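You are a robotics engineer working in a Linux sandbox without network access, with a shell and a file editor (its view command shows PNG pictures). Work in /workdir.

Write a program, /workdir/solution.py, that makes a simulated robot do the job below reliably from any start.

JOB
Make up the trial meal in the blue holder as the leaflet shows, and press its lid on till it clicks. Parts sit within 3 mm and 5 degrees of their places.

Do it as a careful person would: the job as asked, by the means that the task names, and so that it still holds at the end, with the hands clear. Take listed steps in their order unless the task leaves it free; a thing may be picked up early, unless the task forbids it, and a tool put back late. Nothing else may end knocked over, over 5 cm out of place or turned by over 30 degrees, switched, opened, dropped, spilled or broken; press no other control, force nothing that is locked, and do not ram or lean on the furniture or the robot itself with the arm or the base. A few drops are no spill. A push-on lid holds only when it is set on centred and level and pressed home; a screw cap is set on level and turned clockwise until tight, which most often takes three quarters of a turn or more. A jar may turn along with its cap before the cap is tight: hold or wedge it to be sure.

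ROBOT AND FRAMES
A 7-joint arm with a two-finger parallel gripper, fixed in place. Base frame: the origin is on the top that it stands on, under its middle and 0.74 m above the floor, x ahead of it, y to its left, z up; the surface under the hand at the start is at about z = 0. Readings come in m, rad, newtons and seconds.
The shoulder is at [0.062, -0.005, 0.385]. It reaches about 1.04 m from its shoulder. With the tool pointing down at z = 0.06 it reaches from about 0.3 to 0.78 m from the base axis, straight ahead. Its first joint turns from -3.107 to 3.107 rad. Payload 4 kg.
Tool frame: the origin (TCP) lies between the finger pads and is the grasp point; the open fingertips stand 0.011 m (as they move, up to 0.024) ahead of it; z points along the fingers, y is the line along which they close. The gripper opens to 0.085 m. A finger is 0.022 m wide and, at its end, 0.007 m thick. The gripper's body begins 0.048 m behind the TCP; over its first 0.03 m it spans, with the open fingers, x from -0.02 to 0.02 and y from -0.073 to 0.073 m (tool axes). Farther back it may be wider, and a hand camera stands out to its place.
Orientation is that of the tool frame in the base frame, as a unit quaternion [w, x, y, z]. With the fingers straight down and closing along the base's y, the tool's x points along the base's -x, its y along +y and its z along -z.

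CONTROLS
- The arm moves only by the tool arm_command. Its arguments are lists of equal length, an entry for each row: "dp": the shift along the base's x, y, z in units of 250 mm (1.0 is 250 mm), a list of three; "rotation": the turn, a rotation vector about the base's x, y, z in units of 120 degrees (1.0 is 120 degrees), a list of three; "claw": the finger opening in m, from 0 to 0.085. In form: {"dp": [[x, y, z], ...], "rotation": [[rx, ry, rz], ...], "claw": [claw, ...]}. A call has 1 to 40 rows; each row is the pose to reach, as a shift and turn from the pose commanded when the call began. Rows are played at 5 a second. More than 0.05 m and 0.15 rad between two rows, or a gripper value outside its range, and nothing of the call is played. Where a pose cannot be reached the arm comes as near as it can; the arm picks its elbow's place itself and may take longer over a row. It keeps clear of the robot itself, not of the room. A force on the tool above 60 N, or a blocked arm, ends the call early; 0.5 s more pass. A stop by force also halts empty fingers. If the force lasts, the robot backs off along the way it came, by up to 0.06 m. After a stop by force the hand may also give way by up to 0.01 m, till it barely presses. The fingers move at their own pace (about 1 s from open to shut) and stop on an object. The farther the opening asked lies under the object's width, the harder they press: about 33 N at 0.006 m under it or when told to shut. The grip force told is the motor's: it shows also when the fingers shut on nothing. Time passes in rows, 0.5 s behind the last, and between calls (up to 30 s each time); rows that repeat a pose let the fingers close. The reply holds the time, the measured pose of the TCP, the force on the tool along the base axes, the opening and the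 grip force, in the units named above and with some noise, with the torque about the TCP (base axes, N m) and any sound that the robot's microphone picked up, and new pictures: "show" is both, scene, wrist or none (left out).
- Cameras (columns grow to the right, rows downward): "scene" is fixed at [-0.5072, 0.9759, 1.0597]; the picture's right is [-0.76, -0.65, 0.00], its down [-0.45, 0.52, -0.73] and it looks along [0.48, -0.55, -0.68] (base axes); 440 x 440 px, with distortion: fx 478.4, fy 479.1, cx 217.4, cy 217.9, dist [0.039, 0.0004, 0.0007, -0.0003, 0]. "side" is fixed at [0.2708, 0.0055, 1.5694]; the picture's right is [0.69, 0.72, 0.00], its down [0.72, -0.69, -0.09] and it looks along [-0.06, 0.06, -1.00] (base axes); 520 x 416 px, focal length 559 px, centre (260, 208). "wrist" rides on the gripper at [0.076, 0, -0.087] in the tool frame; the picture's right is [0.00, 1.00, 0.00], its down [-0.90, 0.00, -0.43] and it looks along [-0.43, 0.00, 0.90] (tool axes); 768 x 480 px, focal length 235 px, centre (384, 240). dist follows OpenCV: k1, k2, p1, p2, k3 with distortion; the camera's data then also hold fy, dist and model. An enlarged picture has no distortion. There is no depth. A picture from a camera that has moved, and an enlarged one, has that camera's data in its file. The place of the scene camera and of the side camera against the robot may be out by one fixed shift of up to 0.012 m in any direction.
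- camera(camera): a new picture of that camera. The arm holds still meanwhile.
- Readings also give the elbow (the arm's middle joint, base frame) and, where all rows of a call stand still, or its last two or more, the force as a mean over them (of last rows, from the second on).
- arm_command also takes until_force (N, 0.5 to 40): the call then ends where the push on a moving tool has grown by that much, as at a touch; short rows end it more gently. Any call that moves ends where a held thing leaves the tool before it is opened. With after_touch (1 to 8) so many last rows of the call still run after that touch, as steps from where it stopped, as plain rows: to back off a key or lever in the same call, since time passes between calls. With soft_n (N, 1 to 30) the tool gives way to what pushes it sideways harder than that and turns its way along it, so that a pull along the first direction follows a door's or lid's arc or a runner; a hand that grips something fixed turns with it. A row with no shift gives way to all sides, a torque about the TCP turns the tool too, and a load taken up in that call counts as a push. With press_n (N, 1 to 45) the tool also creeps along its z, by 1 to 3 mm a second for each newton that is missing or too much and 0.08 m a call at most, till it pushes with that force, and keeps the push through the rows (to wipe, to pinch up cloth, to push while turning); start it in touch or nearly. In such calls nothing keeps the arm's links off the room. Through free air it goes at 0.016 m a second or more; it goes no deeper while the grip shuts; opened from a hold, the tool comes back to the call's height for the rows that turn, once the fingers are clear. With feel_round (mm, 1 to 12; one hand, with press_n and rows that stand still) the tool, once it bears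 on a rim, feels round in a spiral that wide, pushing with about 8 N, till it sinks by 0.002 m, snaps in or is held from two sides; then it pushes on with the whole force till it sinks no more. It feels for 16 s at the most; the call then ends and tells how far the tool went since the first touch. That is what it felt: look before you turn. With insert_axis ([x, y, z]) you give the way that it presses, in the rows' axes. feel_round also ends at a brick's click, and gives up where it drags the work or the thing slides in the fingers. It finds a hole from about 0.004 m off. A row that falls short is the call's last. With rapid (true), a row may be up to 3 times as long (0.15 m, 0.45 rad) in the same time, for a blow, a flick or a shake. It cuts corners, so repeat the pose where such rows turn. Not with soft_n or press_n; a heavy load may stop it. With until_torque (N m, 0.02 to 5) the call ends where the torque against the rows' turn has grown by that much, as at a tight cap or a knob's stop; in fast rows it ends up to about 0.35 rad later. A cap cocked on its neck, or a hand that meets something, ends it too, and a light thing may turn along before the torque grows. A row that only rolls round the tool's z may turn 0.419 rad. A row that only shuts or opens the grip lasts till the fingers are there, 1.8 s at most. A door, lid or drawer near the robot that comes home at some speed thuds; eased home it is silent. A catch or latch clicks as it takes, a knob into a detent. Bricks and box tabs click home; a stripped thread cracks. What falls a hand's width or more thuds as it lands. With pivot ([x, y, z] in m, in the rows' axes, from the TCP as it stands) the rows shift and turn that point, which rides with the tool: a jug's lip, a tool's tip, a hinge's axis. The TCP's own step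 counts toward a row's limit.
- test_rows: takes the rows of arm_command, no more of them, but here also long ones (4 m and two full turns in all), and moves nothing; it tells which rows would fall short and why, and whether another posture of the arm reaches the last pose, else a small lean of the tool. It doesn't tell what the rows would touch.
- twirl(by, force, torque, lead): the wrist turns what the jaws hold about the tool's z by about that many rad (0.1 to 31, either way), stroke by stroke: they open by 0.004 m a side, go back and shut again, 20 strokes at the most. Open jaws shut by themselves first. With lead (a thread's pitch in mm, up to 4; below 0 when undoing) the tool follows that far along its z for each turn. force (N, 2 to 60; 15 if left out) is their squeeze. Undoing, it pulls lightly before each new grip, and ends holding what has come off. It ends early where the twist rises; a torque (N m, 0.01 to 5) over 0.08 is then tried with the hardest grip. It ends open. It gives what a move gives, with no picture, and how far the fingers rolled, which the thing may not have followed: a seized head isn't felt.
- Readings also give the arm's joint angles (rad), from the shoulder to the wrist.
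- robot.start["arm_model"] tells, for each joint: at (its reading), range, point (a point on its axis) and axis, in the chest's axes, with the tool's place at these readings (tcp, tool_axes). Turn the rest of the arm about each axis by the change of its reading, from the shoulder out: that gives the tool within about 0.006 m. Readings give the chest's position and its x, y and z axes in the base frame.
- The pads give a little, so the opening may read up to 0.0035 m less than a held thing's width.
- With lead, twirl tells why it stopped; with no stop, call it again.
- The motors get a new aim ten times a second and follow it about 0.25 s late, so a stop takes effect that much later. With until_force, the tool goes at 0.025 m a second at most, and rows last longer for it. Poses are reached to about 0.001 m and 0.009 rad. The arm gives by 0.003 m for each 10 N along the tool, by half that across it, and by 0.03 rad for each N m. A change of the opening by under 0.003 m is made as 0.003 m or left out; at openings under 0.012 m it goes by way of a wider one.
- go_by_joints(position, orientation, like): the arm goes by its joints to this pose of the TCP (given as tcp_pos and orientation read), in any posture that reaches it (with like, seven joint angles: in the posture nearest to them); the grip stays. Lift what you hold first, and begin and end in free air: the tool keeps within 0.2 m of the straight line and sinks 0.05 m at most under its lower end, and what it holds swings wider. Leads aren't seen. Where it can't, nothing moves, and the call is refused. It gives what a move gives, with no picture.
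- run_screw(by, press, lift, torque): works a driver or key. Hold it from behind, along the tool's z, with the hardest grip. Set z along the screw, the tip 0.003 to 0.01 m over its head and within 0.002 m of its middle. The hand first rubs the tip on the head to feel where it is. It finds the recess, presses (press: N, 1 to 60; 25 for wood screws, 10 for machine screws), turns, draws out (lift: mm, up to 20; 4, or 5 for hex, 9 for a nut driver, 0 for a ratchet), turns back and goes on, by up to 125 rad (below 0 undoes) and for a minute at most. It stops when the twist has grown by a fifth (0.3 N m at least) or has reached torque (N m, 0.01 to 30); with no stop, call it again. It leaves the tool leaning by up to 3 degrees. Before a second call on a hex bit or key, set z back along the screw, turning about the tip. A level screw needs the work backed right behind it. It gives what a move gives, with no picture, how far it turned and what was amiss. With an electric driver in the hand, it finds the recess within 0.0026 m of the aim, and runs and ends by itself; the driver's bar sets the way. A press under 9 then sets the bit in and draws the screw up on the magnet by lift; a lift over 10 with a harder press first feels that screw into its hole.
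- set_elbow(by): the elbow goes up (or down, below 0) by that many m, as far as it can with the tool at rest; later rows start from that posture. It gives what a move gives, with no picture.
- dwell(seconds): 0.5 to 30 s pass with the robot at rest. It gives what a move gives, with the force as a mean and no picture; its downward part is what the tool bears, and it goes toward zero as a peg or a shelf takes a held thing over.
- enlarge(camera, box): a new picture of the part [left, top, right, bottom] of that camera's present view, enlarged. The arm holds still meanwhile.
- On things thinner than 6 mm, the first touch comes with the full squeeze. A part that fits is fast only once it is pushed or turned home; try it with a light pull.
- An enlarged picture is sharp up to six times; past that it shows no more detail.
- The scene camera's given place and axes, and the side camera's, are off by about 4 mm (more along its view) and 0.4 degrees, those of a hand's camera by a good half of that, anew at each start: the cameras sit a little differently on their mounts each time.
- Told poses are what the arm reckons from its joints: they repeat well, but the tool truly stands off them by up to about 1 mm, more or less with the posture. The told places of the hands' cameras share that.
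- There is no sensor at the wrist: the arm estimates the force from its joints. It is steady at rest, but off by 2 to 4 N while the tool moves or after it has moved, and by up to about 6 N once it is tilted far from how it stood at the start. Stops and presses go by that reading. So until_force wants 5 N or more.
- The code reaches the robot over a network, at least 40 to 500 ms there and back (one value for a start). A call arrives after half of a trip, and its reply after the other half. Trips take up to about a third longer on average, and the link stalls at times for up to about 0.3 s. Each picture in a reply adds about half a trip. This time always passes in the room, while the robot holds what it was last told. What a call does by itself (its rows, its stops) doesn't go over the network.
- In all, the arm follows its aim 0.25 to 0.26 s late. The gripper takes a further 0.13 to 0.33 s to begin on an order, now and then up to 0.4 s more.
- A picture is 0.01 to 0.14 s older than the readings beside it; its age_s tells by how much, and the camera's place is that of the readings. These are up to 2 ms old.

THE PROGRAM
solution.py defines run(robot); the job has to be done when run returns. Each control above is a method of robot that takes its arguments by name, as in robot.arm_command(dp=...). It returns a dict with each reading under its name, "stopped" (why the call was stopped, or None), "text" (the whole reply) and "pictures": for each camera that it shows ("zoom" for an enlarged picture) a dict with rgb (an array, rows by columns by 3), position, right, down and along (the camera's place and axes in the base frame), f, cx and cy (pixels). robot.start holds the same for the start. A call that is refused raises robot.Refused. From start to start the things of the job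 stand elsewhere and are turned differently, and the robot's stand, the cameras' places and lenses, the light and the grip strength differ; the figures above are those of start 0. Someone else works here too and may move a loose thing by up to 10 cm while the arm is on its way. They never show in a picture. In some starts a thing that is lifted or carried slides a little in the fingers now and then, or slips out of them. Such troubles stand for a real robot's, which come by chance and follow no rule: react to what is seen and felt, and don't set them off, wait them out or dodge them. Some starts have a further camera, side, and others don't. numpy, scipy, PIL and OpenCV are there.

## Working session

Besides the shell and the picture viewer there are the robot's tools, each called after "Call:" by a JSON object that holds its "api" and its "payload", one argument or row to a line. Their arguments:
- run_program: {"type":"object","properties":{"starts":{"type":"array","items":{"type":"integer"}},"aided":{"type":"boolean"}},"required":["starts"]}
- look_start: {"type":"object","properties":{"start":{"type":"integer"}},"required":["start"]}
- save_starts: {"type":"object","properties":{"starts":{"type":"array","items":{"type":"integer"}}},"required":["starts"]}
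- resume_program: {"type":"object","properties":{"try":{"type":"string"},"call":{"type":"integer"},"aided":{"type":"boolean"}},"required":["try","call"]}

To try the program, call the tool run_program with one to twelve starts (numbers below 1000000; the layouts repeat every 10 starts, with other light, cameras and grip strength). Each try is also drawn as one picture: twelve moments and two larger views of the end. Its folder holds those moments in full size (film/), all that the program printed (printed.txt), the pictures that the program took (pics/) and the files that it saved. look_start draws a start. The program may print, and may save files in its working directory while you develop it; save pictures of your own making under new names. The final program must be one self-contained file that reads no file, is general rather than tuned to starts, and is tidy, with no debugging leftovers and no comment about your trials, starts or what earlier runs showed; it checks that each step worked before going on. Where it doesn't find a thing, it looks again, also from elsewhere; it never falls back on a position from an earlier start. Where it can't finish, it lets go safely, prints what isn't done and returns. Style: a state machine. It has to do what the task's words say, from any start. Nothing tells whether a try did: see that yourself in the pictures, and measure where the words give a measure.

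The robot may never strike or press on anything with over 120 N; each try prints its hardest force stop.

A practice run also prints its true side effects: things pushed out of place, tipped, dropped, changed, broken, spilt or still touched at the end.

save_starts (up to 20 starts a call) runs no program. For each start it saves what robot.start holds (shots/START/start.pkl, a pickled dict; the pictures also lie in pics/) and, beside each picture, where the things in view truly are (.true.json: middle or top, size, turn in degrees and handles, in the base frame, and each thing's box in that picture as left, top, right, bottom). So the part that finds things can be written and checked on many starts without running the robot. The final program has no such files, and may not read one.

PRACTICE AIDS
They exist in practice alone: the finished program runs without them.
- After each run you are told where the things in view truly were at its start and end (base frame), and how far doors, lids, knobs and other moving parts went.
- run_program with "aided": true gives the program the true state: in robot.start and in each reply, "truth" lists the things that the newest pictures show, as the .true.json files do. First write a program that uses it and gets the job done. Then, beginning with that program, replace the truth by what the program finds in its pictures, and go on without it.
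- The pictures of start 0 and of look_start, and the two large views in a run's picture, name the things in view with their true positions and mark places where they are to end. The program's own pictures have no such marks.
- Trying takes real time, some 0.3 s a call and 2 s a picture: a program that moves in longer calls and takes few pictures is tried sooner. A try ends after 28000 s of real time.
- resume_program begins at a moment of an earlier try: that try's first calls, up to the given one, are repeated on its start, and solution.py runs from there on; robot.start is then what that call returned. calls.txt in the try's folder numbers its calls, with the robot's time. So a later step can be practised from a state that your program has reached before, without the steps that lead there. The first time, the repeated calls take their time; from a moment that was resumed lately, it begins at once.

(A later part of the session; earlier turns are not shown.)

Call:
{"api": "run_program", "payload": {
  "starts": [20,21,22,23,24,25,26,27,28,29],
  "aided": true
}}

```text
start 20: the program ran to its end; ended at 110 s after 58 calls; force stops 0; side effects: none; picture: runs/010_start20/film.png
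truly, at the start (base frame, m): four-part tray middle [0.199, 0.423, 0.019], turned 1.0 degrees; frozen meatball middle [0.106, 0.678, 0.025], turned 57.0 degrees; frozen meatball middle [0.127, 0.619, 0.025], turned 115.0 degrees; frozen meatball middle [0.354, 0.442, 0.015], turned -57.0 degrees; frozen meatball middle [0.418, 0.423, 0.015], turned 11.0 degrees; frozen meatball middle [0.011, 0.453, 0.015], turned 4.0 degrees; frozen meatball middle [0.509, 0.543, 0.015], turned -48.0 degrees; gravy pellet middle [0.472, -0.136, 0.01], turned -159.0 degrees; gravy pellet middle [0.43, -0.189, 0.01], turned 180.0 degrees; gravy pellet middle [0.313, -0.138, 0.02], turned 14.0 degrees; rice portion middle [0.341, -0.268, 0.02], turned -29.0 degrees; rice portion middle [0.057, -0.2, 0.012], turned -4.0 degrees; pea portion middle [0.173, -0.313, 0.011], turned 148.0 degrees; pea portion middle [0.455, -0.242, 0.011], turned -39.0 degrees; pea portion middle [0.222, -0.198, 0.021], turned 121.0 degrees; clear lid middle [0.3, -0.02, 0.013], turned 0.0 degrees
truly, at the end (base frame, m): four-part tray middle [0.199, 0.423, 0.019], turned 1.0 degrees; frozen meatball middle [0.106, 0.678, 0.025], turned 57.0 degrees; frozen meatball middle [0.127, 0.619, 0.025], turned 115.0 degrees; frozen meatball middle [0.354, 0.442, 0.015], turned -57.0 degrees; frozen meatball middle [0.418, 0.423, 0.015], turned 11.0 degrees; frozen meatball middle [0.011, 0.453, 0.015], turned 4.0 degrees; frozen meatball middle [0.509, 0.543, 0.015], turned -48.0 degrees; gravy pellet middle [0.472, -0.136, 0.01], turned -159.0 degrees; gravy pellet middle [0.43, -0.189, 0.01], turned 180.0 degrees; gravy pellet middle [0.313, -0.138, 0.02], turned 14.0 degrees; rice portion middle [0.341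, -0.268, 0.02], turned -29.0 degrees; rice portion middle [0.057, -0.2, 0.012], turned -4.0 degrees; pea portion middle [0.173, -0.313, 0.011], turned 148.0 degrees; pea portion middle [0.455, -0.242, 0.011], turned -39.0 degrees; pea portion middle [0.222, -0.198, 0.021], turned 121.0 degrees; clear lid middle [0.3, -0.02, 0.013], turned 0.0 degrees
, 2.325, 0.353, 0.525, 1.194] w 0.0852 t 58.4
at [0.252 0.201 0.2  ] err mm [ 0.1 -0.   0.4] rot [ 0.02 -0.26  0.  ] q [0.398, 0.356, -0.51, 2.325, 0.353, 0.525, 1.192] F [0.0, 1.5, -0.5] w 0.0852 0.0 t 59.8
W 0.0852
at [0.252 0.201 0.2  ] err mm [ 0.1 -0.   0.4] rot [ 0.02 -0.26  0.  ] q [0.398, 0.356, -0.51, 2.325, 0.353, 0.525, 1.192] F [-0.1, 1.4, -0.7] w 0.0304 0.1 t 63.0
W30 0.0304
at [0.252 0.201 0.2  ] err mm [ 0.1 -0.   0.3] rot [ 0.02 -0.26  0.  ] q [0.398, 0.356, -0.51, 2.325, 0.353, 0.525, 1.192] F [0.0, 1.4, -0.5] w 0.0 34.4 t 65.6
at [0.252 0.201 0.2  ] err mm [ 0.1 -0.   0.3] rot [ 0.02 -0.26  0.  ] q [0.398, 0.356, -0.51, 2.325, 0.353, 0.525, 1.192] F [-0.1, 1.3, -0.6] w 0.0852 0.2 t 68.8
arc [ 0.3  -0.02  0.2 ] err mm [-0.4  0.3  0. ] q [-0.326, 0.265, -0.279, 2.435, 0.157, 0.456, 1.408] w 0.0852 t 72.2
at [ 0.3  -0.02  0.2 ] err mm [-0.3  0.5 -0.1] rot [ 0.16 -0.01  0.39] q [-0.325, 0.265, -0.278, 2.435, 0.157, 0.456, 1.407] F [0.5, 2.4, -0.4] w 0.0852 0.1 t 73.7
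arc [ 0.3  -0.02  0.2 ] err mm [ 0.   0.8 -0.4] q [0.021, 0.248, 0.131, 2.447, -0.079, 0.45, 0.094] w 0.0852 t 78.1
at [ 0.3  -0.02  0.2 ] err mm [ 0.   0.8 -0.4] rot [ 0.11 -0.12  0.18] q [0.021, 0.248, 0.131, 2.447, -0.079, 0.45, 0.096] F [-0.4, 1.7, 0.4] w 0.0852 0.1 t 79.5
arc [ 0.3  -0.02  0.2 ] err mm [-0.1  0.5  0.1] q [0.363, 0.265, 0.546, 2.454, -0.304, 0.48, -1.215] w 0.0852 t 83.9
at [ 0.3  -0.02  0.2 ] err mm [0.  0.5 0.2] rot [ 0.08  0.08 -0.02] q [0.363, 0.265, 0.546, 2.454, -0.304, 0.48, -1.215] F [0.5, 0.2, -0.4] w 0.0852 0.1 t 85.4
arc [0.1443 0.2565 0.2   ] err mm [-0.3  0.1 -0.2] q [1.009, 0.314, -0.295, 2.353, 0.192, 0.492, -0.206] w 0.0852 t 92.8
arc [0.199 0.423 0.2  ] err mm [ 0.1 -0.1  0. ] q [0.805, 0.696, -0.688, 1.785, 0.56, 0.869, 1.07] w 0.0852 t 96.6
at [0.199 0.423 0.2  ] err mm [0.2 0.  0.1] rot [-0.21  0.15 -0.11] q [0.805, 0.695, -0.688, 1.785, 0.56, 0.869, 1.068] F [0.7, -1.6, -0.2] w 0.0852 0.0 t 98.0
arc [0.199 0.423 0.2  ] err mm [0.3 0.6 0.6] q [1.068, 0.597, -0.267, 1.798, 0.213, 0.775, -0.188] w 0.0852 t 102.4
at [0.199 0.423 0.2  ] err mm [ 0.1  0.2 -0.1] rot [0.09 0.07 0.05] q [1.068, 0.597, -0.267, 1.799, 0.213, 0.773, -0.188] F [0.0, 1.4, -1.5] w 0.0852 0.0 t 103.8
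arc [0.199 0.423 0.2  ] err mm [0.2 0.1 0.1] q [1.356, 0.574, 0.161, 1.813, -0.133, 0.763, -1.442] w 0.0852 t 108.2
at [0.199 0.423 0.2  ] err mm [0.3 0.1 0.1] rot [0.17 0.32 0.25] q [1.356, 0.576, 0.161, 1.813, -0.133, 0.763, -1.442] F [0.2, 0.4, -0.4] w 0.0852 0.0 t 109.6

start 21: the program ran to its end; ended at 101 s after 57 calls; force stops 0; side effects: none; picture: runs/010_start21/film.png
truly, at the start (base frame, m): four-part tray middle [0.499, 0.113, 0.019], turned 131.0 degrees; frozen meatball middle [0.518, 0.391, 0.015], turned 164.0 degrees; frozen meatball middle [0.632, 0.415, 0.015], turned -58.0 degrees; frozen meatball middle [0.436, -0.095, 0.015], turned 149.0 degrees; frozen meatball middle [0.345, 0.327, 0.015], turned -50.0 degrees; frozen meatball middle [0.655, 0.18, 0.025], turned -169.0 degrees; frozen meatball middle [0.738, 0.276, 0.015], turned 110.0 degrees; gravy pellet middle [0.222, -0.364, 0.01], turned -102.0 degrees; gravy pellet middle [-0.03, -0.325, 0.02], turned 156.0 degrees; gravy pellet middle [0.078, -0.385, 0.02], turned -144.0 degrees; rice portion middle [0.088, -0.509, 0.012], turned -91.0 degrees; rice portion middle [0.014, -0.243, 0.022], turned -68.0 degrees; pea portion middle [0.162, -0.474, 0.011], turned -19.0 degrees; pea portion middle [-0.121, -0.205, 0.011], turned -177.0 degrees; pea portion middle [-0.096, -0.3, 0.011], turned -17.0 degrees; clear lid middle [0.162, -0.205, 0.013], turned -45.0 degrees
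truly, at the end (base frame, m): four-part tray middle [0.499, 0.113, 0.019], turned 131.0 degrees; frozen meatball middle [0.518, 0.391, 0.015], turned 164.0 degrees; frozen meatball middle [0.632, 0.415, 0.015], turned -58.0 degrees; frozen meatball middle [0.436, -0.095, 0.015], turned 149.0 degrees; frozen meatball middle [0.345, 0.327, 0.015], turned -50.0 degrees; frozen meatball middle [0.655, 0.18, 0.025], turned -169.0 degrees; frozen meatball middle [0.738, 0.276, 0.015], turned 110.0 degrees; gravy pellet middle [0.222, -0.364, 0.01], turned -102.0 degrees; gravy pellet middle [-0.03, -0.325, 0.02], turned 156.0 degrees; gravy pellet middle [0.078, -0.385, 0.02], turned -144.0 degrees; rice portion middle [0.088, -0.509, 0.012], turned -91.0 degrees; rice portion middle [0.014, -0.243, 0.022], turned -68.0 degrees; pea portion middle [0.162, -0.474, 0.011], turned -19.0 degrees; pea portion middle [-0.121, -0.205, 0.011], turned -177.0 degrees; pea portion middle [-0.096, -0.3, 0.011], turned -17.0 degrees; clear lid middle [0.162, -0.205, 0.013], turned -45.0 degrees
 [-0.1  0.1  0.2] rot [ 0.01  0.16 -0.08] q [-0.688, 0.36, -0.712, 2.388, 0.476, 0.527, 1.049] F [0.9, -1.0, -0.2] w 0.0851 0.1 t 54.8
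W 0.0851
at [ 0.3112 -0.0275  0.2   ] err mm [-0.2  0.1  0.2] rot [ 0.01  0.16 -0.08] q [-0.688, 0.36, -0.712, 2.388, 0.476, 0.527, 1.049] F [0.8, -1.0, -0.2] w 0.0304 0.0 t 57.8
W30 0.0304
at [ 0.3112 -0.0275  0.2   ] err mm [-0.2  0.1  0.2] rot [ 0.01  0.16 -0.08] q [-0.688, 0.36, -0.712, 2.388, 0.476, 0.527, 1.049] F [0.8, -1.1, -0.1] w 0.0 15.3 t 60.0
at [ 0.3112 -0.0275  0.2   ] err mm [-0.2  0.1  0.2] rot [ 0.01  0.16 -0.08] q [-0.688, 0.36, -0.712, 2.388, 0.476, 0.527, 1.049] F [0.8, -1.1, -0.2] w 0.0851 0.0 t 62.9
arc [ 0.1647 -0.2104  0.2   ] err mm [-0.3 -0.2 -0.1] q [-1.485, 0.276, -0.433, 2.447, 0.253, 0.457, 1.297] w 0.0851 t 66.0
at [ 0.1647 -0.2104  0.2   ] err mm [-0.1 -0.2  0.1] rot [ 0.05 -0.22 -0.1 ] q [-1.482, 0.274, -0.433, 2.447, 0.255, 0.457, 1.295] F [1.8, -1.9, 0.7] w 0.0851 0.1 t 67.3
arc [ 0.1647 -0.2104  0.2   ] err mm [ 0.2 -0.5  0.4] q [-1.145, 0.241, -0.026, 2.456, 0.003, 0.445, 0.007] w 0.0851 t 71.4
at [ 0.1647 -0.2104  0.2   ] err mm [ 0.1 -0.5  0.4] rot [ 0.13 -0.22 -0.05] q [-1.145, 0.241, -0.026, 2.456, 0.003, 0.445, 0.007] F [-0.1, 1.8, -1.7] w 0.0851 0.1 t 72.7
arc [ 0.1647 -0.2104  0.2   ] err mm [ 0.  -0.   0.2] q [-0.812, 0.243, 0.361, 2.466, -0.192, 0.456, -1.342] w 0.0851 t 76.7
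at [ 0.1647 -0.2104  0.2   ] err mm [ 0.  -0.1  0.3] rot [0.   0.   0.26] q [-0.812, 0.243, 0.36, 2.466, -0.192, 0.456, -1.34] F [-0.5, 1.0, -0.4] w 0.0851 0.1 t 78.0
arc [0.3215 0.0673 0.2   ] err mm [-0.6  0.1  0.4] q [-0.147, 0.342, -0.489, 2.342, 0.325, 0.52, -0.354] w 0.0851 t 85.0
arc [0.499 0.113 0.2  ] err mm [-0.1  0.2 -0.5] q [-0.274, 0.771, -0.846, 1.756, 0.698, 0.946, 0.955] w 0.0851 t 88.7
at [0.499 0.113 0.2  ] err mm [-0.1  0.  -0.3] rot [-0.02  0.16  0.2 ] q [-0.276, 0.771, -0.848, 1.756, 0.7, 0.948, 0.96] F [0.1, 0.3, -0.4] w 0.0851 0.1 t 90.0
arc [0.499 0.113 0.2  ] err mm [-0.2  0.  -0.3] q [-0.037, 0.639, -0.431, 1.77, 0.349, 0.81, -0.314] w 0.0851 t 94.0
at [0.499 0.113 0.2  ] err mm [-0.1 -0.2 -0.3] rot [ 0.01 -0.11 -0.18] q [-0.038, 0.639, -0.431, 1.77, 0.351, 0.81, -0.314] F [1.4, -0.5, 1.5] w 0.0851 0.1 t 95.4
arc [0.499 0.113 0.2  ] err mm [ 0.2 -0.1 -0.2] q [0.234, 0.59, -0.023, 1.78, 0.021, 0.77, -1.585] w 0.0851 t 99.4
at [0.499 0.113 0.2  ] err mm [ 0.2 -0.2 -0.3] rot [-0.07 -0.09  0.27] q [0.234, 0.59, -0.023, 1.78, 0.021, 0.77, -1.583] F [0.3, 0.4, 1.9] w 0.0851 0.0 t 100.7

start 22: the program ran to its end; ended at 94 s after 58 calls; force stops 0; side effects: none; picture: runs/010_start22/film.png
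truly, at the start (base frame, m): four-part tray middle [0.286, 0.446, 0.019], turned 178.0 degrees; frozen meatball middle [0.232, 0.649, 0.025], turned 173.0 degrees; frozen meatball middle [0.016, 0.365, 0.015], turned 79.0 degrees; frozen meatball middle [0.292, 0.761, 0.015], turned 179.0 degrees; frozen meatball middle [0.385, 0.564, 0.025], turned -144.0 degrees; frozen meatball middle [0.069, 0.685, 0.015], turned -170.0 degrees; frozen meatball middle [0.098, 0.362, 0.015], turned -135.0 degrees; gravy pellet middle [0.391, -0.15, 0.02], turned 131.0 degrees; gravy pellet middle [0.242, -0.145, 0.02], turned 177.0 degrees; gravy pellet middle [0.49, -0.171, 0.01], turned 18.0 degrees; rice portion middle [0.39, -0.252, 0.022], turned -135.0 degrees; rice portion middle [0.182, -0.162, 0.022], turned -23.0 degrees; pea portion middle [0.206, -0.347, 0.011], turned 173.0 degrees; pea portion middle [0.066, -0.181, 0.011], turned 144.0 degrees; pea portion middle [0.25, -0.289, 0.011], turned 35.0 degrees; clear lid middle [0.292, -0.039, 0.013], turned -3.0 degrees
truly, at the end (base frame, m): four-part tray middle [0.286, 0.446, 0.019], turned 178.0 degrees; frozen meatball middle [0.232, 0.649, 0.025], turned 173.0 degrees; frozen meatball middle [0.016, 0.365, 0.015], turned 79.0 degrees; frozen meatball middle [0.292, 0.761, 0.015], turned 179.0 degrees; frozen meatball middle [0.385, 0.564, 0.025], turned -144.0 degrees; frozen meatball middle [0.069, 0.685, 0.015], turned -170.0 degrees; frozen meatball middle [0.098, 0.362, 0.015], turned -135.0 degrees; gravy pellet middle [0.391, -0.15, 0.02], turned 131.0 degrees; gravy pellet middle [0.242, -0.145, 0.02], turned 177.0 degrees; gravy pellet middle [0.49, -0.171, 0.01], turned 18.0 degrees; rice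 portion middle [0.39, -0.252, 0.022], turned -135.0 degrees; rice portion middle [0.182, -0.162, 0.022], turned -23.0 degrees; pea portion middle [0.206, -0.347, 0.011], turned 173.0 degrees; pea portion middle [0.066, -0.181, 0.011], turned 144.0 degrees; pea portion middle [0.25, -0.289, 0.011], turned 35.0 degrees; clear lid middle [0.292, -0.039, 0.013], turned -3.0 degrees
3 t 50.1
at [0.255 0.198 0.2  ] err mm [-0.1 -0.2  0.2] rot [ 0.04  0.11 -0.1 ] q [0.049, 0.506, -0.981, 2.313, 0.716, 0.66, 0.796] F [-0.6, -1.2, -1.1] w 0.0853 0.0 t 51.3
W 0.0853
at [0.255 0.198 0.2  ] err mm [-0.1 -0.2  0.1] rot [ 0.04  0.11 -0.1 ] q [0.049, 0.506, -0.981, 2.313, 0.717, 0.66, 0.796] F [-0.7, -1.1, -1.2] w 0.0296 0.1 t 53.8
W30 0.0296
at [0.255 0.198 0.2  ] err mm [-0.1 -0.2  0. ] rot [ 0.04  0.11 -0.1 ] q [0.049, 0.508, -0.981, 2.313, 0.717, 0.66, 0.796] F [-0.6, -1.1, -1.2] w 0.0 27.7 t 55.8
at [0.255 0.198 0.2  ] err mm [-0.2 -0.2 -0.1] rot [ 0.04  0.11 -0.1 ] q [0.049, 0.508, -0.981, 2.313, 0.717, 0.66, 0.796] F [-0.6, -1.0, -1.1] w 0.0853 0.1 t 58.5
arc [ 0.292 -0.039  0.2  ] err mm [-0.3  0.1 -0.2] q [-0.848, 0.361, -0.831, 2.436, 0.543, 0.52, 0.974] w 0.0853 t 61.9
at [ 0.292 -0.039  0.2  ] err mm [-0.1  0.4 -0.2] rot [ 0.16 -0.01  0.05] q [-0.846, 0.361, -0.829, 2.436, 0.543, 0.52, 0.972] F [1.5, -2.2, -0.3] w 0.0853 0.0 t 63.1
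arc [ 0.292 -0.039  0.2  ] err mm [-0.   0.4 -0.3] q [-0.48, 0.267, -0.363, 2.447, 0.208, 0.452, -0.223] w 0.0853 t 66.8
at [ 0.292 -0.039  0.2  ] err mm [-0.1  0.3 -0.4] rot [ 0.23 -0.02  0.14] q [-0.482, 0.267, -0.363, 2.447, 0.208, 0.452, -0.223] F [-0.9, -1.1, -0.2] w 0.0853 0.0 t 68.0
arc [ 0.292 -0.039  0.2  ] err mm [ 0.5 -0.1 -0.1] q [-0.147, 0.239, 0.035, 2.459, -0.028, 0.442, -1.525] w 0.0853 t 71.7
at [ 0.292 -0.039  0.2  ] err mm [ 0.5 -0.1 -0.2] rot [ 0.15 -0.17  0.3 ] q [-0.147, 0.241, 0.035, 2.459, -0.028, 0.442, -1.525] F [1.2, -1.5, -1.9] w 0.0853 0.1 t 72.9
arc [0.182  0.2408 0.2   ] err mm [-0.5  0.2 -0.2] q [0.511, 0.401, -0.749, 2.34, 0.532, 0.562, -0.581] w 0.0853 t 79.4
arc [0.286 0.446 0.2  ] err mm [-0.   0.3 -0.1] q [0.539, 0.949, -1.052, 1.585, 0.89, 1.15, 0.873] w 0.0853 t 83.0
at [0.286 0.446 0.2  ] err mm [0.3 0.1 0.2] rot [-0.05 -0.22  0.05] q [0.538, 0.949, -1.052, 1.587, 0.89, 1.148, 0.871] F [1.6, -1.7, 0.6] w 0.0853 0.0 t 84.2
arc [0.286 0.446 0.2  ] err mm [ 0.1  0.5 -0.3] q [0.693, 0.794, -0.695, 1.592, 0.586, 0.974, -0.476] w 0.0853 t 88.0
at [0.286 0.446 0.2  ] err mm [ 0.1  0.5 -0.5] rot [0.   0.   0.06] q [0.691, 0.794, -0.696, 1.592, 0.586, 0.974, -0.475] F [0.8, -0.8, 0.1] w 0.0853 0.0 t 89.1
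arc [0.286 0.446 0.2  ] err mm [0.4 0.6 0.1] q [0.927, 0.696, -0.278, 1.599, 0.229, 0.878, -1.756] w 0.0853 t 92.9
at [0.286 0.446 0.2  ] err mm [ 0.4  0.5 -0.1] rot [0.03 0.11 0.16] q [0.925, 0.696, -0.279, 1.599, 0.229, 0.88, -1.754] F [0.6, -0.1, 0.2] w 0.0853 0.0 t 94.1

start 23: the program ran to its end; ended at 98 s after 58 calls; force stops 0; side effects: none; picture: runs/010_start23/film.png
truly, at the start (base frame, m): four-part tray middle [0.314, 0.426, 0.019], turned -178.0 degrees; frozen meatball middle [0.362, 0.616, 0.025], turned -109.0 degrees; frozen meatball middle [0.328, 0.565, 0.025], turned 165.0 degrees; frozen meatball middle [0.164, 0.724, 0.015], turned 70.0 degrees; frozen meatball middle [0.383, 0.554, 0.025], turned -142.0 degrees; frozen meatball middle [0.537, 0.52, 0.015], turned 56.0 degrees; frozen meatball middle [0.273, 0.711, 0.015], turned -142.0 degrees; gravy pellet middle [0.164, -0.224, 0.02], turned 167.0 degrees; gravy pellet middle [0.408, -0.165, 0.01], turned -128.0 degrees; gravy pellet middle [0.46, -0.281, 0.01], turned -118.0 degrees; rice portion middle [0.233, -0.158, 0.022], turned -144.0 degrees; rice portion middle [0.052, -0.25, 0.022], turned 5.0 degrees; pea portion middle [0.18, -0.308, 0.016], turned -177.0 degrees; pea portion middle [0.364, 0.157, 0.011], turned 157.0 degrees; pea portion middle [0.236, 0.238, 0.019], turned 0.0 degrees; clear lid middle [0.305, -0.032, 0.013], turned -1.0 degrees
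truly, at the end (base frame, m): four-part tray middle [0.314, 0.426, 0.019], turned -178.0 degrees; frozen meatball middle [0.362, 0.616, 0.025], turned -109.0 degrees; frozen meatball middle [0.328, 0.565, 0.025], turned 165.0 degrees; frozen meatball middle [0.164, 0.724, 0.015], turned 70.0 degrees; frozen meatball middle [0.383, 0.554, 0.025], turned -142.0 degrees; frozen meatball middle [0.537, 0.52, 0.015], turned 56.0 degrees; frozen meatball middle [0.273, 0.711, 0.015], turned -142.0 degrees; gravy pellet middle [0.164, -0.224, 0.02], turned 167.0 degrees; gravy pellet middle [0.408, -0.165, 0.01], turned -128.0 degrees; gravy pellet middle [0.46, -0.281, 0.01], turned -118.0 degrees; rice portion middle [0.233, -0.158, 0.022], turned -144.0 degrees; rice portion middle [0.052, -0.25, 0.022], turned 5.0 degrees; pea portion middle [0.18, -0.308, 0.016], turned -177.0 degrees; pea portion middle [0.364, 0.157, 0.011], turned 157.0 degrees; pea portion middle [0.236, 0.238, 0.019], turned 0.0 degrees; clear lid middle [0.305, -0.032, 0.013], turned -1.0 degrees
] w 0.0851 t 52.0
at [0.243 0.199 0.2  ] err mm [-0.2  0.6  0.2] rot [ 0.07 -0.15  0.04] q [0.579, 0.316, -0.304, 2.349, 0.201, 0.496, 1.353] F [1.0, 0.9, -1.6] w 0.0851 0.1 t 53.3
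W 0.0851
at [0.243 0.199 0.2  ] err mm [-0.2  0.7  0.1] rot [ 0.07 -0.15  0.04] q [0.579, 0.318, -0.304, 2.349, 0.201, 0.496, 1.353] F [0.8, 0.9, -1.6] w 0.0297 0.0 t 55.8
W30 0.0297
at [0.243 0.199 0.2  ] err mm [-0.2  0.7  0.1] rot [ 0.07 -0.15  0.04] q [0.579, 0.318, -0.304, 2.349, 0.201, 0.496, 1.353] F [0.9, 0.9, -1.6] w 0.0 21.2 t 57.9
at [0.243 0.199 0.2  ] err mm [-0.2  0.6  0. ] rot [ 0.07 -0.15  0.04] q [0.579, 0.318, -0.304, 2.349, 0.202, 0.496, 1.353] F [0.8, 1.0, -1.5] w 0.0851 0.0 t 60.8
arc [ 0.305 -0.032  0.2  ] err mm [-0.6  0.7  0.3] q [-0.161, 0.257, -0.031, 2.426, 0.014, 0.456, 1.557] w 0.0851 t 64.1
at [ 0.305 -0.032  0.2  ] err mm [-0.5  1.   0.3] rot [ 0.08 -0.09 -0.1 ] q [-0.159, 0.258, -0.031, 2.426, 0.016, 0.456, 1.555] F [0.7, 1.1, -2.0] w 0.0851 0.0 t 65.3
arc [ 0.305 -0.032  0.2  ] err mm [-0.2  1.   0.3] q [0.209, 0.265, 0.412, 2.435, -0.232, 0.476, 0.265] w 0.0851 t 69.2
at [ 0.305 -0.032  0.2  ] err mm [-0.1  1.   0.4] rot [ 0.01  0.11 -0.01] q [0.208, 0.265, 0.412, 2.435, -0.232, 0.476, 0.267] F [0.9, 0.4, -0.9] w 0.0851 0.1 t 70.4
arc [ 0.305 -0.032  0.2  ] err mm [-0.4  0.7 -0.1] q [0.562, 0.33, 0.869, 2.445, -0.501, 0.538, -0.984] w 0.0851 t 74.3
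at [ 0.305 -0.032  0.2  ] err mm [-0.3  0.7  0.1] rot [ 0.09  0.08 -0.1 ] q [0.562, 0.328, 0.867, 2.445, -0.501, 0.538, -0.983] F [1.2, 0.0, -0.8] w 0.0851 0.1 t 75.6
arc [0.1983 0.2319 0.2   ] err mm [-0.8  0.5  0. ] q [1.087, 0.295, 0.061, 2.361, -0.026, 0.485, 0.028] w 0.0851 t 81.9
arc [0.314 0.426 0.2  ] err mm [0.5 0.1 0.2] q [0.812, 0.7, -0.351, 1.611, 0.29, 0.885, 1.333] w 0.0851 t 85.6
at [0.314 0.426 0.2  ] err mm [0.2 0.1 0.3] rot [-0.11  0.03 -0.05] q [0.812, 0.7, -0.351, 1.611, 0.29, 0.883, 1.332] F [-0.5, 0.3, -1.1] w 0.0851 0.1 t 86.8
arc [0.314 0.426 0.2  ] err mm [ 0.1  0.3 -0.1] q [1.065, 0.661, 0.054, 1.627, -0.042, 0.852, 0.037] w 0.0851 t 90.9
at [0.314 0.426 0.2  ] err mm [ 0.   0.3 -0.2] rot [ 0.06 -0.1   0.04] q [1.065, 0.661, 0.052, 1.627, -0.042, 0.852, 0.037] F [0.4, 0.8, -1.3] w 0.0851 0.1 t 92.1
arc [0.314 0.426 0.2  ] err mm [-0.1  0.5 -0.3] q [1.328, 0.693, 0.476, 1.642, -0.386, 0.897, -1.237] w 0.0851 t 96.0
at [0.314 0.426 0.2  ] err mm [ 0.   0.5 -0.1] rot [ 0.22 -0.06  0.32] q [1.328, 0.693, 0.476, 1.642, -0.386, 0.897, -1.237] F [0.5, 0.3, -1.9] w 0.0851 0.2 t 97.3

start 24: the program ran to its end; ended at 107 s after 58 calls; force stops 0; side effects: none; picture: runs/010_start24/film.png
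truly, at the start (base frame, m): four-part tray middle [0.327, 0.353, 0.019], turned -177.0 degrees; frozen meatball middle [0.079, 0.238, 0.015], turned -179.0 degrees; frozen meatball middle [-0.003, 0.465, 0.015], turned 32.0 degrees; frozen meatball middle [0.342, 0.703, 0.015], turned 86.0 degrees; frozen meatball middle [0.454, 0.595, 0.015], turned 158.0 degrees; frozen meatball middle [0.13, 0.362, 0.015], turned 72.0 degrees; frozen meatball middle [0.055, 0.509, 0.015], turned 114.0 degrees; gravy pellet middle [0.21, -0.288, 0.02], turned 18.0 degrees; gravy pellet middle [0.236, -0.379, 0.01], turned -77.0 degrees; gravy pellet middle [0.257, -0.271, 0.02], turned 89.0 degrees; rice portion middle [0.516, -0.226, 0.012], turned -51.0 degrees; rice portion middle [0.195, -0.212, 0.022], turned -124.0 degrees; pea portion middle [0.326, -0.371, 0.011], turned 70.0 degrees; pea portion middle [0.342, -0.263, 0.021], turned -51.0 degrees; pea portion middle [0.387, 0.051, 0.011], turned 107.0 degrees; clear lid middle [0.294, -0.075, 0.013], turned -6.0 degrees
truly, at the end (base frame, m): four-part tray middle [0.327, 0.353, 0.019], turned -177.0 degrees; frozen meatball middle [0.079, 0.238, 0.015], turned -179.0 degrees; frozen meatball middle [-0.003, 0.465, 0.015], turned 32.0 degrees; frozen meatball middle [0.342, 0.703, 0.015], turned 86.0 degrees; frozen meatball middle [0.454, 0.595, 0.015], turned 158.0 degrees; frozen meatball middle [0.13, 0.362, 0.015], turned 72.0 degrees; frozen meatball middle [0.055, 0.509, 0.015], turned 114.0 degrees; gravy pellet middle [0.21, -0.288, 0.02], turned 18.0 degrees; gravy pellet middle [0.236, -0.379, 0.01], turned -77.0 degrees; gravy pellet middle [0.257, -0.271, 0.02], turned 89.0 degrees; rice portion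 middle [0.516, -0.226, 0.012], turned -51.0 degrees; rice portion middle [0.195, -0.212, 0.022], turned -124.0 degrees; pea portion middle [0.326, -0.371, 0.011], turned 70.0 degrees; pea portion middle [0.342, -0.263, 0.021], turned -51.0 degrees; pea portion middle [0.387, 0.051, 0.011], turned 107.0 degrees; clear lid middle [0.294, -0.075, 0.013], turned -6.0 degrees
51, 0.518, 1.014] w 0.0851 t 57.1
at [0.251 0.149 0.2  ] err mm [0.5 0.1 0.1] rot [ 0.1  -0.05 -0.06] q [0.028, 0.356, -0.773, 2.417, 0.508, 0.518, 1.014] F [2.5, -0.6, -0.6] w 0.0851 0.1 t 58.5
W 0.0851
at [0.251 0.149 0.2  ] err mm [0.5 0.  0. ] rot [ 0.1  -0.05 -0.06] q [0.028, 0.356, -0.773, 2.417, 0.508, 0.518, 1.014] F [2.5, -0.5, -0.5] w 0.0299 0.0 t 61.8
W30 0.0299
at [0.251 0.149 0.2  ] err mm [0.5 0.1 0. ] rot [ 0.1  -0.05 -0.06] q [0.028, 0.356, -0.773, 2.417, 0.508, 0.518, 1.014] F [2.6, -0.5, -0.5] w 0.0 26.5 t 64.3
at [0.251 0.149 0.2  ] err mm [0.5 0.  0. ] rot [ 0.1  -0.05 -0.06] q [0.028, 0.356, -0.773, 2.417, 0.508, 0.518, 1.014] F [2.5, -0.8, -0.5] w 0.0847 0.1 t 67.3
arc [ 0.294 -0.075  0.2  ] err mm [ 0.2 -0.2 -0.2] q [-0.73, 0.304, -0.504, 2.414, 0.323, 0.48, 1.216] w 0.0847 t 70.3
at [ 0.294 -0.075  0.2  ] err mm [ 0.2  0.2 -0.2] rot [-0.25 -0.04  0.11] q [-0.728, 0.304, -0.504, 2.414, 0.325, 0.48, 1.215] F [0.7, -0.1, 0.5] w 0.0847 0.0 t 71.7
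arc [ 0.294 -0.075  0.2  ] err mm [ 0.2  0.1 -0.3] q [-0.377, 0.262, -0.072, 2.426, 0.038, 0.456, -0.037] w 0.0847 t 76.0
at [ 0.294 -0.075  0.2  ] err mm [ 0.3  0.  -0.4] rot [ 0.11 -0.02  0.05] q [-0.377, 0.262, -0.072, 2.424, 0.038, 0.456, -0.037] F [0.5, 0.7, -0.8] w 0.0847 0.1 t 77.5
arc [ 0.294 -0.075  0.2  ] err mm [0.  0.1 0. ] q [-0.021, 0.26, 0.358, 2.44, -0.208, 0.466, -1.332] w 0.0847 t 81.7
at [ 0.294 -0.075  0.2  ] err mm [0.1 0.  0.1] rot [ 0.07 -0.09 -0.05] q [-0.021, 0.26, 0.356, 2.438, -0.206, 0.466, -1.33] F [1.3, -0.5, -0.5] w 0.0847 0.1 t 83.1
arc [0.2229 0.2153 0.2   ] err mm [-0.1 -0.   0.1] q [0.532, 0.34, -0.48, 2.346, 0.325, 0.515, -0.347] w 0.0847 t 90.2
arc [0.327 0.353 0.2  ] err mm [ 0.3 -0.2 -0.5] q [0.38, 0.756, -0.855, 1.792, 0.698, 0.929, 0.948] w 0.0847 t 94.0
at [0.327 0.353 0.2  ] err mm [ 0.4 -0.3 -0.4] rot [-0.07  0.15 -0.2 ] q [0.38, 0.756, -0.853, 1.792, 0.698, 0.929, 0.946] F [0.5, -1.1, -1.2] w 0.0847 0.1 t 95.4
arc [0.327 0.353 0.2  ] err mm [0.4 0.2 0.5] q [0.621, 0.623, -0.443, 1.801, 0.354, 0.798, -0.323] w 0.0847 t 99.6
at [0.327 0.353 0.2  ] err mm [0.5 0.2 0.5] rot [-0.05  0.1  -0.07] q [0.621, 0.625, -0.443, 1.801, 0.354, 0.798, -0.321] F [2.1, -2.4, -2.4] w 0.0847 0.0 t 101.1
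arc [0.327 0.353 0.2  ] err mm [-0.1  0.1  0.1] q [0.92, 0.571, 0.002, 1.819, -0.005, 0.75, -1.559] w 0.0847 t 105.3
at [0.327 0.353 0.2  ] err mm [0. 0. 0.] rot [0.15 0.07 0.38] q [0.92, 0.571, 0.002, 1.819, -0.003, 0.75, -1.557] F [2.1, -1.2, -1.3] w 0.0847 0.1 t 106.7

start 25: the program ran to its end; ended at 101 s after 57 calls; force stops 0; side effects: none; picture: runs/010_start25/film.png
truly, at the start (base frame, m): four-part tray middle [0.493, 0.236, 0.019], turned 137.0 degrees; frozen meatball middle [0.761, 0.24, 0.025], turned 92.0 degrees; frozen meatball middle [0.656, 0.497, 0.015], turned 178.0 degrees; frozen meatball middle [0.665, 0.032, 0.015], turned 150.0 degrees; frozen meatball middle [0.738, 0.437, 0.015], turned -96.0 degrees; frozen meatball middle [0.772, 0.148, 0.014], turned 38.0 degrees; frozen meatball middle [0.468, 0.501, 0.015], turned -179.0 degrees; gravy pellet middle [0.114, -0.439, 0.01], turned 74.0 degrees; gravy pellet middle [0.07, -0.247, 0.02], turned -65.0 degrees; gravy pellet middle [0.092, -0.304, 0.02], turned 136.0 degrees; rice portion middle [0.244, -0.448, 0.012], turned 53.0 degrees; rice portion middle [0.112, -0.203, 0.022], turned -42.0 degrees; pea portion middle [0.411, -0.149, 0.011], turned -42.0 degrees; pea portion middle [-0.054, -0.225, 0.011], turned 72.0 degrees; pea portion middle [0.315, -0.399, 0.011], turned 86.0 degrees; clear lid middle [0.264, -0.168, 0.013], turned -46.0 degrees
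truly, at the end (base frame, m): four-part tray middle [0.493, 0.236, 0.019], turned 137.0 degrees; frozen meatball middle [0.761, 0.24, 0.025], turned 92.0 degrees; frozen meatball middle [0.656, 0.497, 0.015], turned 178.0 degrees; frozen meatball middle [0.665, 0.032, 0.015], turned 150.0 degrees; frozen meatball middle [0.738, 0.437, 0.015], turned -96.0 degrees; frozen meatball middle [0.772, 0.148, 0.014], turned 38.0 degrees; frozen meatball middle [0.468, 0.501, 0.015], turned -179.0 degrees; gravy pellet middle [0.114, -0.439, 0.01], turned 74.0 degrees; gravy pellet middle [0.07, -0.247, 0.02], turned -65.0 degrees; gravy pellet middle [0.092, -0.304, 0.02], turned 136.0 degrees; rice portion middle [0.244, -0.448, 0.012], turned 53.0 degrees; rice portion middle [0.112, -0.203, 0.022], turned -42.0 degrees; pea portion middle [0.411, -0.149, 0.011], turned -42.0 degrees; pea portion middle [-0.054, -0.225, 0.011], turned 72.0 degrees; pea portion middle [0.315, -0.399, 0.011], turned 86.0 degrees; clear lid middle [0.264, -0.168, 0.013], turned -46.0 degrees
5
at [0.3815 0.0465 0.2   ] err mm [-0.2 -0.1  0.5] rot [ 0.    0.   -0.04] q [-0.016, 0.393, -0.199, 2.189, 0.141, 0.572, 1.428] F [1.5, 0.7, -0.9] w 0.0851 0.1 t 54.8
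W 0.0851
at [0.3815 0.0465 0.2   ] err mm [-0.2 -0.1  0.4] rot [-0.16 -0.01 -0.04] q [-0.016, 0.393, -0.199, 2.189, 0.141, 0.572, 1.428] F [1.4, 0.6, -1.0] w 0.0304 0.0 t 57.7
W30 0.0304
at [0.3815 0.0465 0.2   ] err mm [-0.2 -0.1  0.4] rot [-0.16 -0.01 -0.04] q [-0.016, 0.393, -0.199, 2.189, 0.141, 0.572, 1.428] F [1.6, 0.7, -1.0] w 0.0 26.5 t 59.9
at [0.3815 0.0465 0.2   ] err mm [-0.3 -0.1  0.4] rot [-0.16 -0.01 -0.04] q [-0.016, 0.393, -0.199, 2.19, 0.141, 0.572, 1.426] F [1.3, 0.6, -1.2] w 0.0851 0.0 t 62.7
arc [ 0.264 -0.168  0.2  ] err mm [-0.4  0.1 -0.1] q [-0.646, 0.284, 0.063, 2.381, -0.044, 0.476, 1.627] w 0.0851 t 66.2
at [ 0.264 -0.168  0.2  ] err mm [-0.2  0.3 -0.1] rot [ 0.05 -0.1   0.04] q [-0.644, 0.284, 0.063, 2.379, -0.042, 0.476, 1.625] F [1.6, 0.8, 0.0] w 0.0851 0.2 t 67.5
arc [ 0.264 -0.168  0.2  ] err mm [0.1 0.2 0.4] q [-0.276, 0.304, 0.518, 2.388, -0.314, 0.51, 0.363] w 0.0851 t 71.6
at [ 0.264 -0.168  0.2  ] err mm [ 0.  -0.   0.3] rot [ 0.18 -0.19  0.06] q [-0.276, 0.304, 0.517, 2.388, -0.314, 0.51, 0.363] F [0.5, -0.1, -0.5] w 0.0851 0.0 t 72.8
arc [ 0.264 -0.168  0.2  ] err mm [-0.7 -0.   0.3] q [0.051, 0.384, 0.956, 2.403, -0.586, 0.588, -0.89] w 0.0851 t 76.8
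at [ 0.264 -0.168  0.2  ] err mm [-0.6 -0.1  0.4] rot [-0.16 -0.2   0.04] q [0.051, 0.384, 0.955, 2.403, -0.586, 0.588, -0.888] F [0.0, -0.5, -0.5] w 0.0851 0.1 t 78.1
arc [0.2971 0.1292 0.2   ] err mm [-0.2  0.2  0. ] q [0.63, 0.295, 0.161, 2.361, -0.093, 0.492, 0.101] w 0.0851 t 84.9
arc [0.493 0.236 0.2  ] err mm [-0.2 -0.7  0.2] q [0.319, 0.682, -0.283, 1.627, 0.236, 0.867, 1.374] w 0.0851 t 88.6
at [0.493 0.236 0.2  ] err mm [0.3 0.1 0. ] rot [-0.1   0.06 -0.09] q [0.319, 0.684, -0.283, 1.625, 0.236, 0.867, 1.372] F [1.1, 0.7, -0.7] w 0.0851 0.0 t 89.9
arc [0.493 0.236 0.2  ] err mm [-0.2  0.2  0.1] q [0.588, 0.658, 0.147, 1.639, -0.122, 0.853, 0.105] w 0.0851 t 94.0
at [0.493 0.236 0.2  ] err mm [-0.2  0.1  0.1] rot [ 0.11  0.03 -0.1 ] q [0.588, 0.658, 0.147, 1.639, -0.122, 0.853, 0.106] F [0.3, 0.8, 0.3] w 0.0851 0.0 t 95.3
arc [0.493 0.236 0.2  ] err mm [-0.2  0.6 -0.3] q [0.852, 0.71, 0.572, 1.648, -0.459, 0.925, -1.182] w 0.0851 t 99.3
at [0.493 0.236 0.2  ] err mm [-0.1  0.5 -0.2] rot [ 0.06  0.1  -0.09] q [0.852, 0.71, 0.572, 1.648, -0.459, 0.925, -1.18] F [0.3, 0.9, 1.0] w 0.0851 0.0 t 100.6

start 26: the program ran to its end; ended at 120 s after 57 calls; force stops 0; side effects: none; picture: runs/010_start26/film.png
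truly, at the start (base frame, m): four-part tray middle [0.517, 0.199, 0.019], turned 134.0 degrees; frozen meatball middle [0.742, 0.204, 0.025], turned -42.0 degrees; frozen meatball middle [0.455, 0.395, 0.015], turned 60.0 degrees; frozen meatball middle [0.624, 0.404, 0.025], turned -93.0 degrees; frozen meatball middle [0.626, 0.274, 0.025], turned -157.0 degrees; frozen meatball middle [0.788, 0.401, 0.015], turned -121.0 degrees; frozen meatball middle [0.677, 0.139, 0.015], turned -107.0 degrees; gravy pellet middle [0.229, -0.425, 0.01], turned 157.0 degrees; gravy pellet middle [0.186, -0.35, 0.02], turned -18.0 degrees; gravy pellet middle [0.29, -0.401, 0.01], turned 82.0 degrees; rice portion middle [-0.015, -0.309, 0.012], turned -82.0 degrees; rice portion middle [0.077, -0.159, 0.022], turned -65.0 degrees; pea portion middle [0.044, -0.242, 0.021], turned 39.0 degrees; pea portion middle [0.436, -0.097, 0.011], turned 23.0 degrees; pea portion middle [0.233, -0.302, 0.021], turned 70.0 degrees; clear lid middle [0.287, -0.164, 0.013], turned -39.0 degrees
truly, at the end (base frame, m): four-part tray middle [0.517, 0.199, 0.019], turned 134.0 degrees; frozen meatball middle [0.742, 0.204, 0.025], turned -42.0 degrees; frozen meatball middle [0.455, 0.395, 0.015], turned 60.0 degrees; frozen meatball middle [0.624, 0.404, 0.025], turned -93.0 degrees; frozen meatball middle [0.626, 0.274, 0.025], turned -157.0 degrees; frozen meatball middle [0.788, 0.401, 0.015], turned -121.0 degrees; frozen meatball middle [0.677, 0.139, 0.015], turned -107.0 degrees; gravy pellet middle [0.229, -0.425, 0.01], turned 157.0 degrees; gravy pellet middle [0.186, -0.35, 0.02], turned -18.0 degrees; gravy pellet middle [0.29, -0.401, 0.01], turned 82.0 degrees; rice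 portion middle [-0.015, -0.309, 0.012], turned -82.0 degrees; rice portion middle [0.077, -0.159, 0.022], turned -65.0 degrees; pea portion middle [0.044, -0.242, 0.021], turned 39.0 degrees; pea portion middle [0.436, -0.097, 0.011], turned 23.0 degrees; pea portion middle [0.233, -0.302, 0.021], turned 70.0 degrees; clear lid middle [0.287, -0.164, 0.013], turned -39.0 degrees
.583, 1.342] w 0.0853 t 63.4
at [0.3825 0.0455 0.2   ] err mm [ 0.1 -0.1  0. ] rot [-0.17  0.15 -0.17] q [-0.096, 0.408, -0.302, 2.182, 0.22, 0.583, 1.342] F [0.4, 0.3, 0.5] w 0.0853 0.1 t 65.0
W 0.0853
at [0.3825 0.0455 0.2   ] err mm [ 0.1 -0.1 -0.1] rot [-0.17  0.15 -0.17] q [-0.096, 0.408, -0.3, 2.182, 0.22, 0.583, 1.342] F [0.4, 0.1, 0.6] w 0.0295 0.0 t 69.2
W30 0.0295
at [0.3825 0.0455 0.2   ] err mm [ 0.1 -0.1 -0.1] rot [-0.17  0.15 -0.17] q [-0.096, 0.408, -0.3, 2.182, 0.22, 0.583, 1.342] F [0.4, 0.2, 0.6] w 0.0 19.2 t 72.0
at [0.3825 0.0455 0.2   ] err mm [ 0.   0.  -0.2] rot [-0.17  0.15 -0.17] q [-0.096, 0.408, -0.3, 2.182, 0.22, 0.583, 1.342] F [0.5, 0.1, 0.6] w 0.0853 0.0 t 75.5
arc [ 0.287 -0.164  0.2  ] err mm [-0.2 -0.2  0.2] q [-0.714, 0.316, -0.099, 2.323, 0.061, 0.508, 1.515] w 0.0853 t 79.1
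at [ 0.287 -0.164  0.2  ] err mm [ 0.  -0.1  0.2] rot [0.2  0.1  0.26] q [-0.712, 0.316, -0.099, 2.323, 0.061, 0.508, 1.515] F [0.4, -0.3, 1.8] w 0.0853 0.0 t 80.8
arc [ 0.287 -0.164  0.2  ] err mm [-0.1  0.6  0.3] q [-0.374, 0.314, 0.319, 2.337, -0.204, 0.515, 0.234] w 0.0853 t 85.6
at [ 0.287 -0.164  0.2  ] err mm [0.  0.4 0.4] rot [ 0.18 -0.18  0.1 ] q [-0.375, 0.314, 0.319, 2.337, -0.204, 0.515, 0.236] F [-0.2, 0.1, 0.9] w 0.0853 0.0 t 87.2
arc [ 0.287 -0.164  0.2  ] err mm [0.  0.3 0.2] q [-0.01, 0.377, 0.794, 2.351, -0.506, 0.579, -0.993] w 0.0853 t 92.0
at [ 0.287 -0.164  0.2  ] err mm [0.  0.3 0.3] rot [ 0.1 -0.2  0.1] q [-0.012, 0.375, 0.794, 2.351, -0.506, 0.579, -0.993] F [-0.5, -1.3, 2.2] w 0.0853 0.1 t 93.6
arc [0.3075 0.1078 0.2   ] err mm [-0.1  0.5 -0.2] q [0.429, 0.297, 0.024, 2.356, -0.014, 0.49, 0.017] w 0.0853 t 101.0
arc [0.517 0.199 0.2  ] err mm [ 0.2 -0.2 -0.5] q [0.18, 0.71, -0.37, 1.599, 0.305, 0.897, 1.319] w 0.0853 t 105.0
at [0.517 0.199 0.2  ] err mm [-0.  -0.2 -0.4] rot [-0.16  0.38 -0.02] q [0.18, 0.71, -0.37, 1.599, 0.305, 0.897, 1.319] F [0.8, -0.6, 1.2] w 0.0853 0.0 t 106.6
arc [0.517 0.199 0.2  ] err mm [-0.3  0.  -0.2] q [0.429, 0.667, 0.04, 1.618, -0.038, 0.859, 0.04] w 0.0853 t 111.3
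at [0.517 0.199 0.2  ] err mm [-0.1 -0.1 -0.2] rot [0.2  0.16 0.23] q [0.429, 0.667, 0.038, 1.618, -0.038, 0.859, 0.042] F [-0.9, -0.5, 1.4] w 0.0853 0.0 t 112.9
arc [0.517 0.199 0.2  ] err mm [0.1 0.3 0.2] q [0.693, 0.695, 0.457, 1.63, -0.37, 0.902, -1.253] w 0.0853 t 117.7
at [0.517 0.199 0.2  ] err mm [0.1 0.3 0.2] rot [ 0.1  -0.06  0.14] q [0.691, 0.695, 0.456, 1.63, -0.37, 0.902, -1.253] F [-0.6, 0.4, 0.3] w 0.0853 0.2 t 119.3

start 27: the program ran to its end; ended at 89 s after 57 calls; force stops 0; side effects: none; picture: runs/010_start27/film.png
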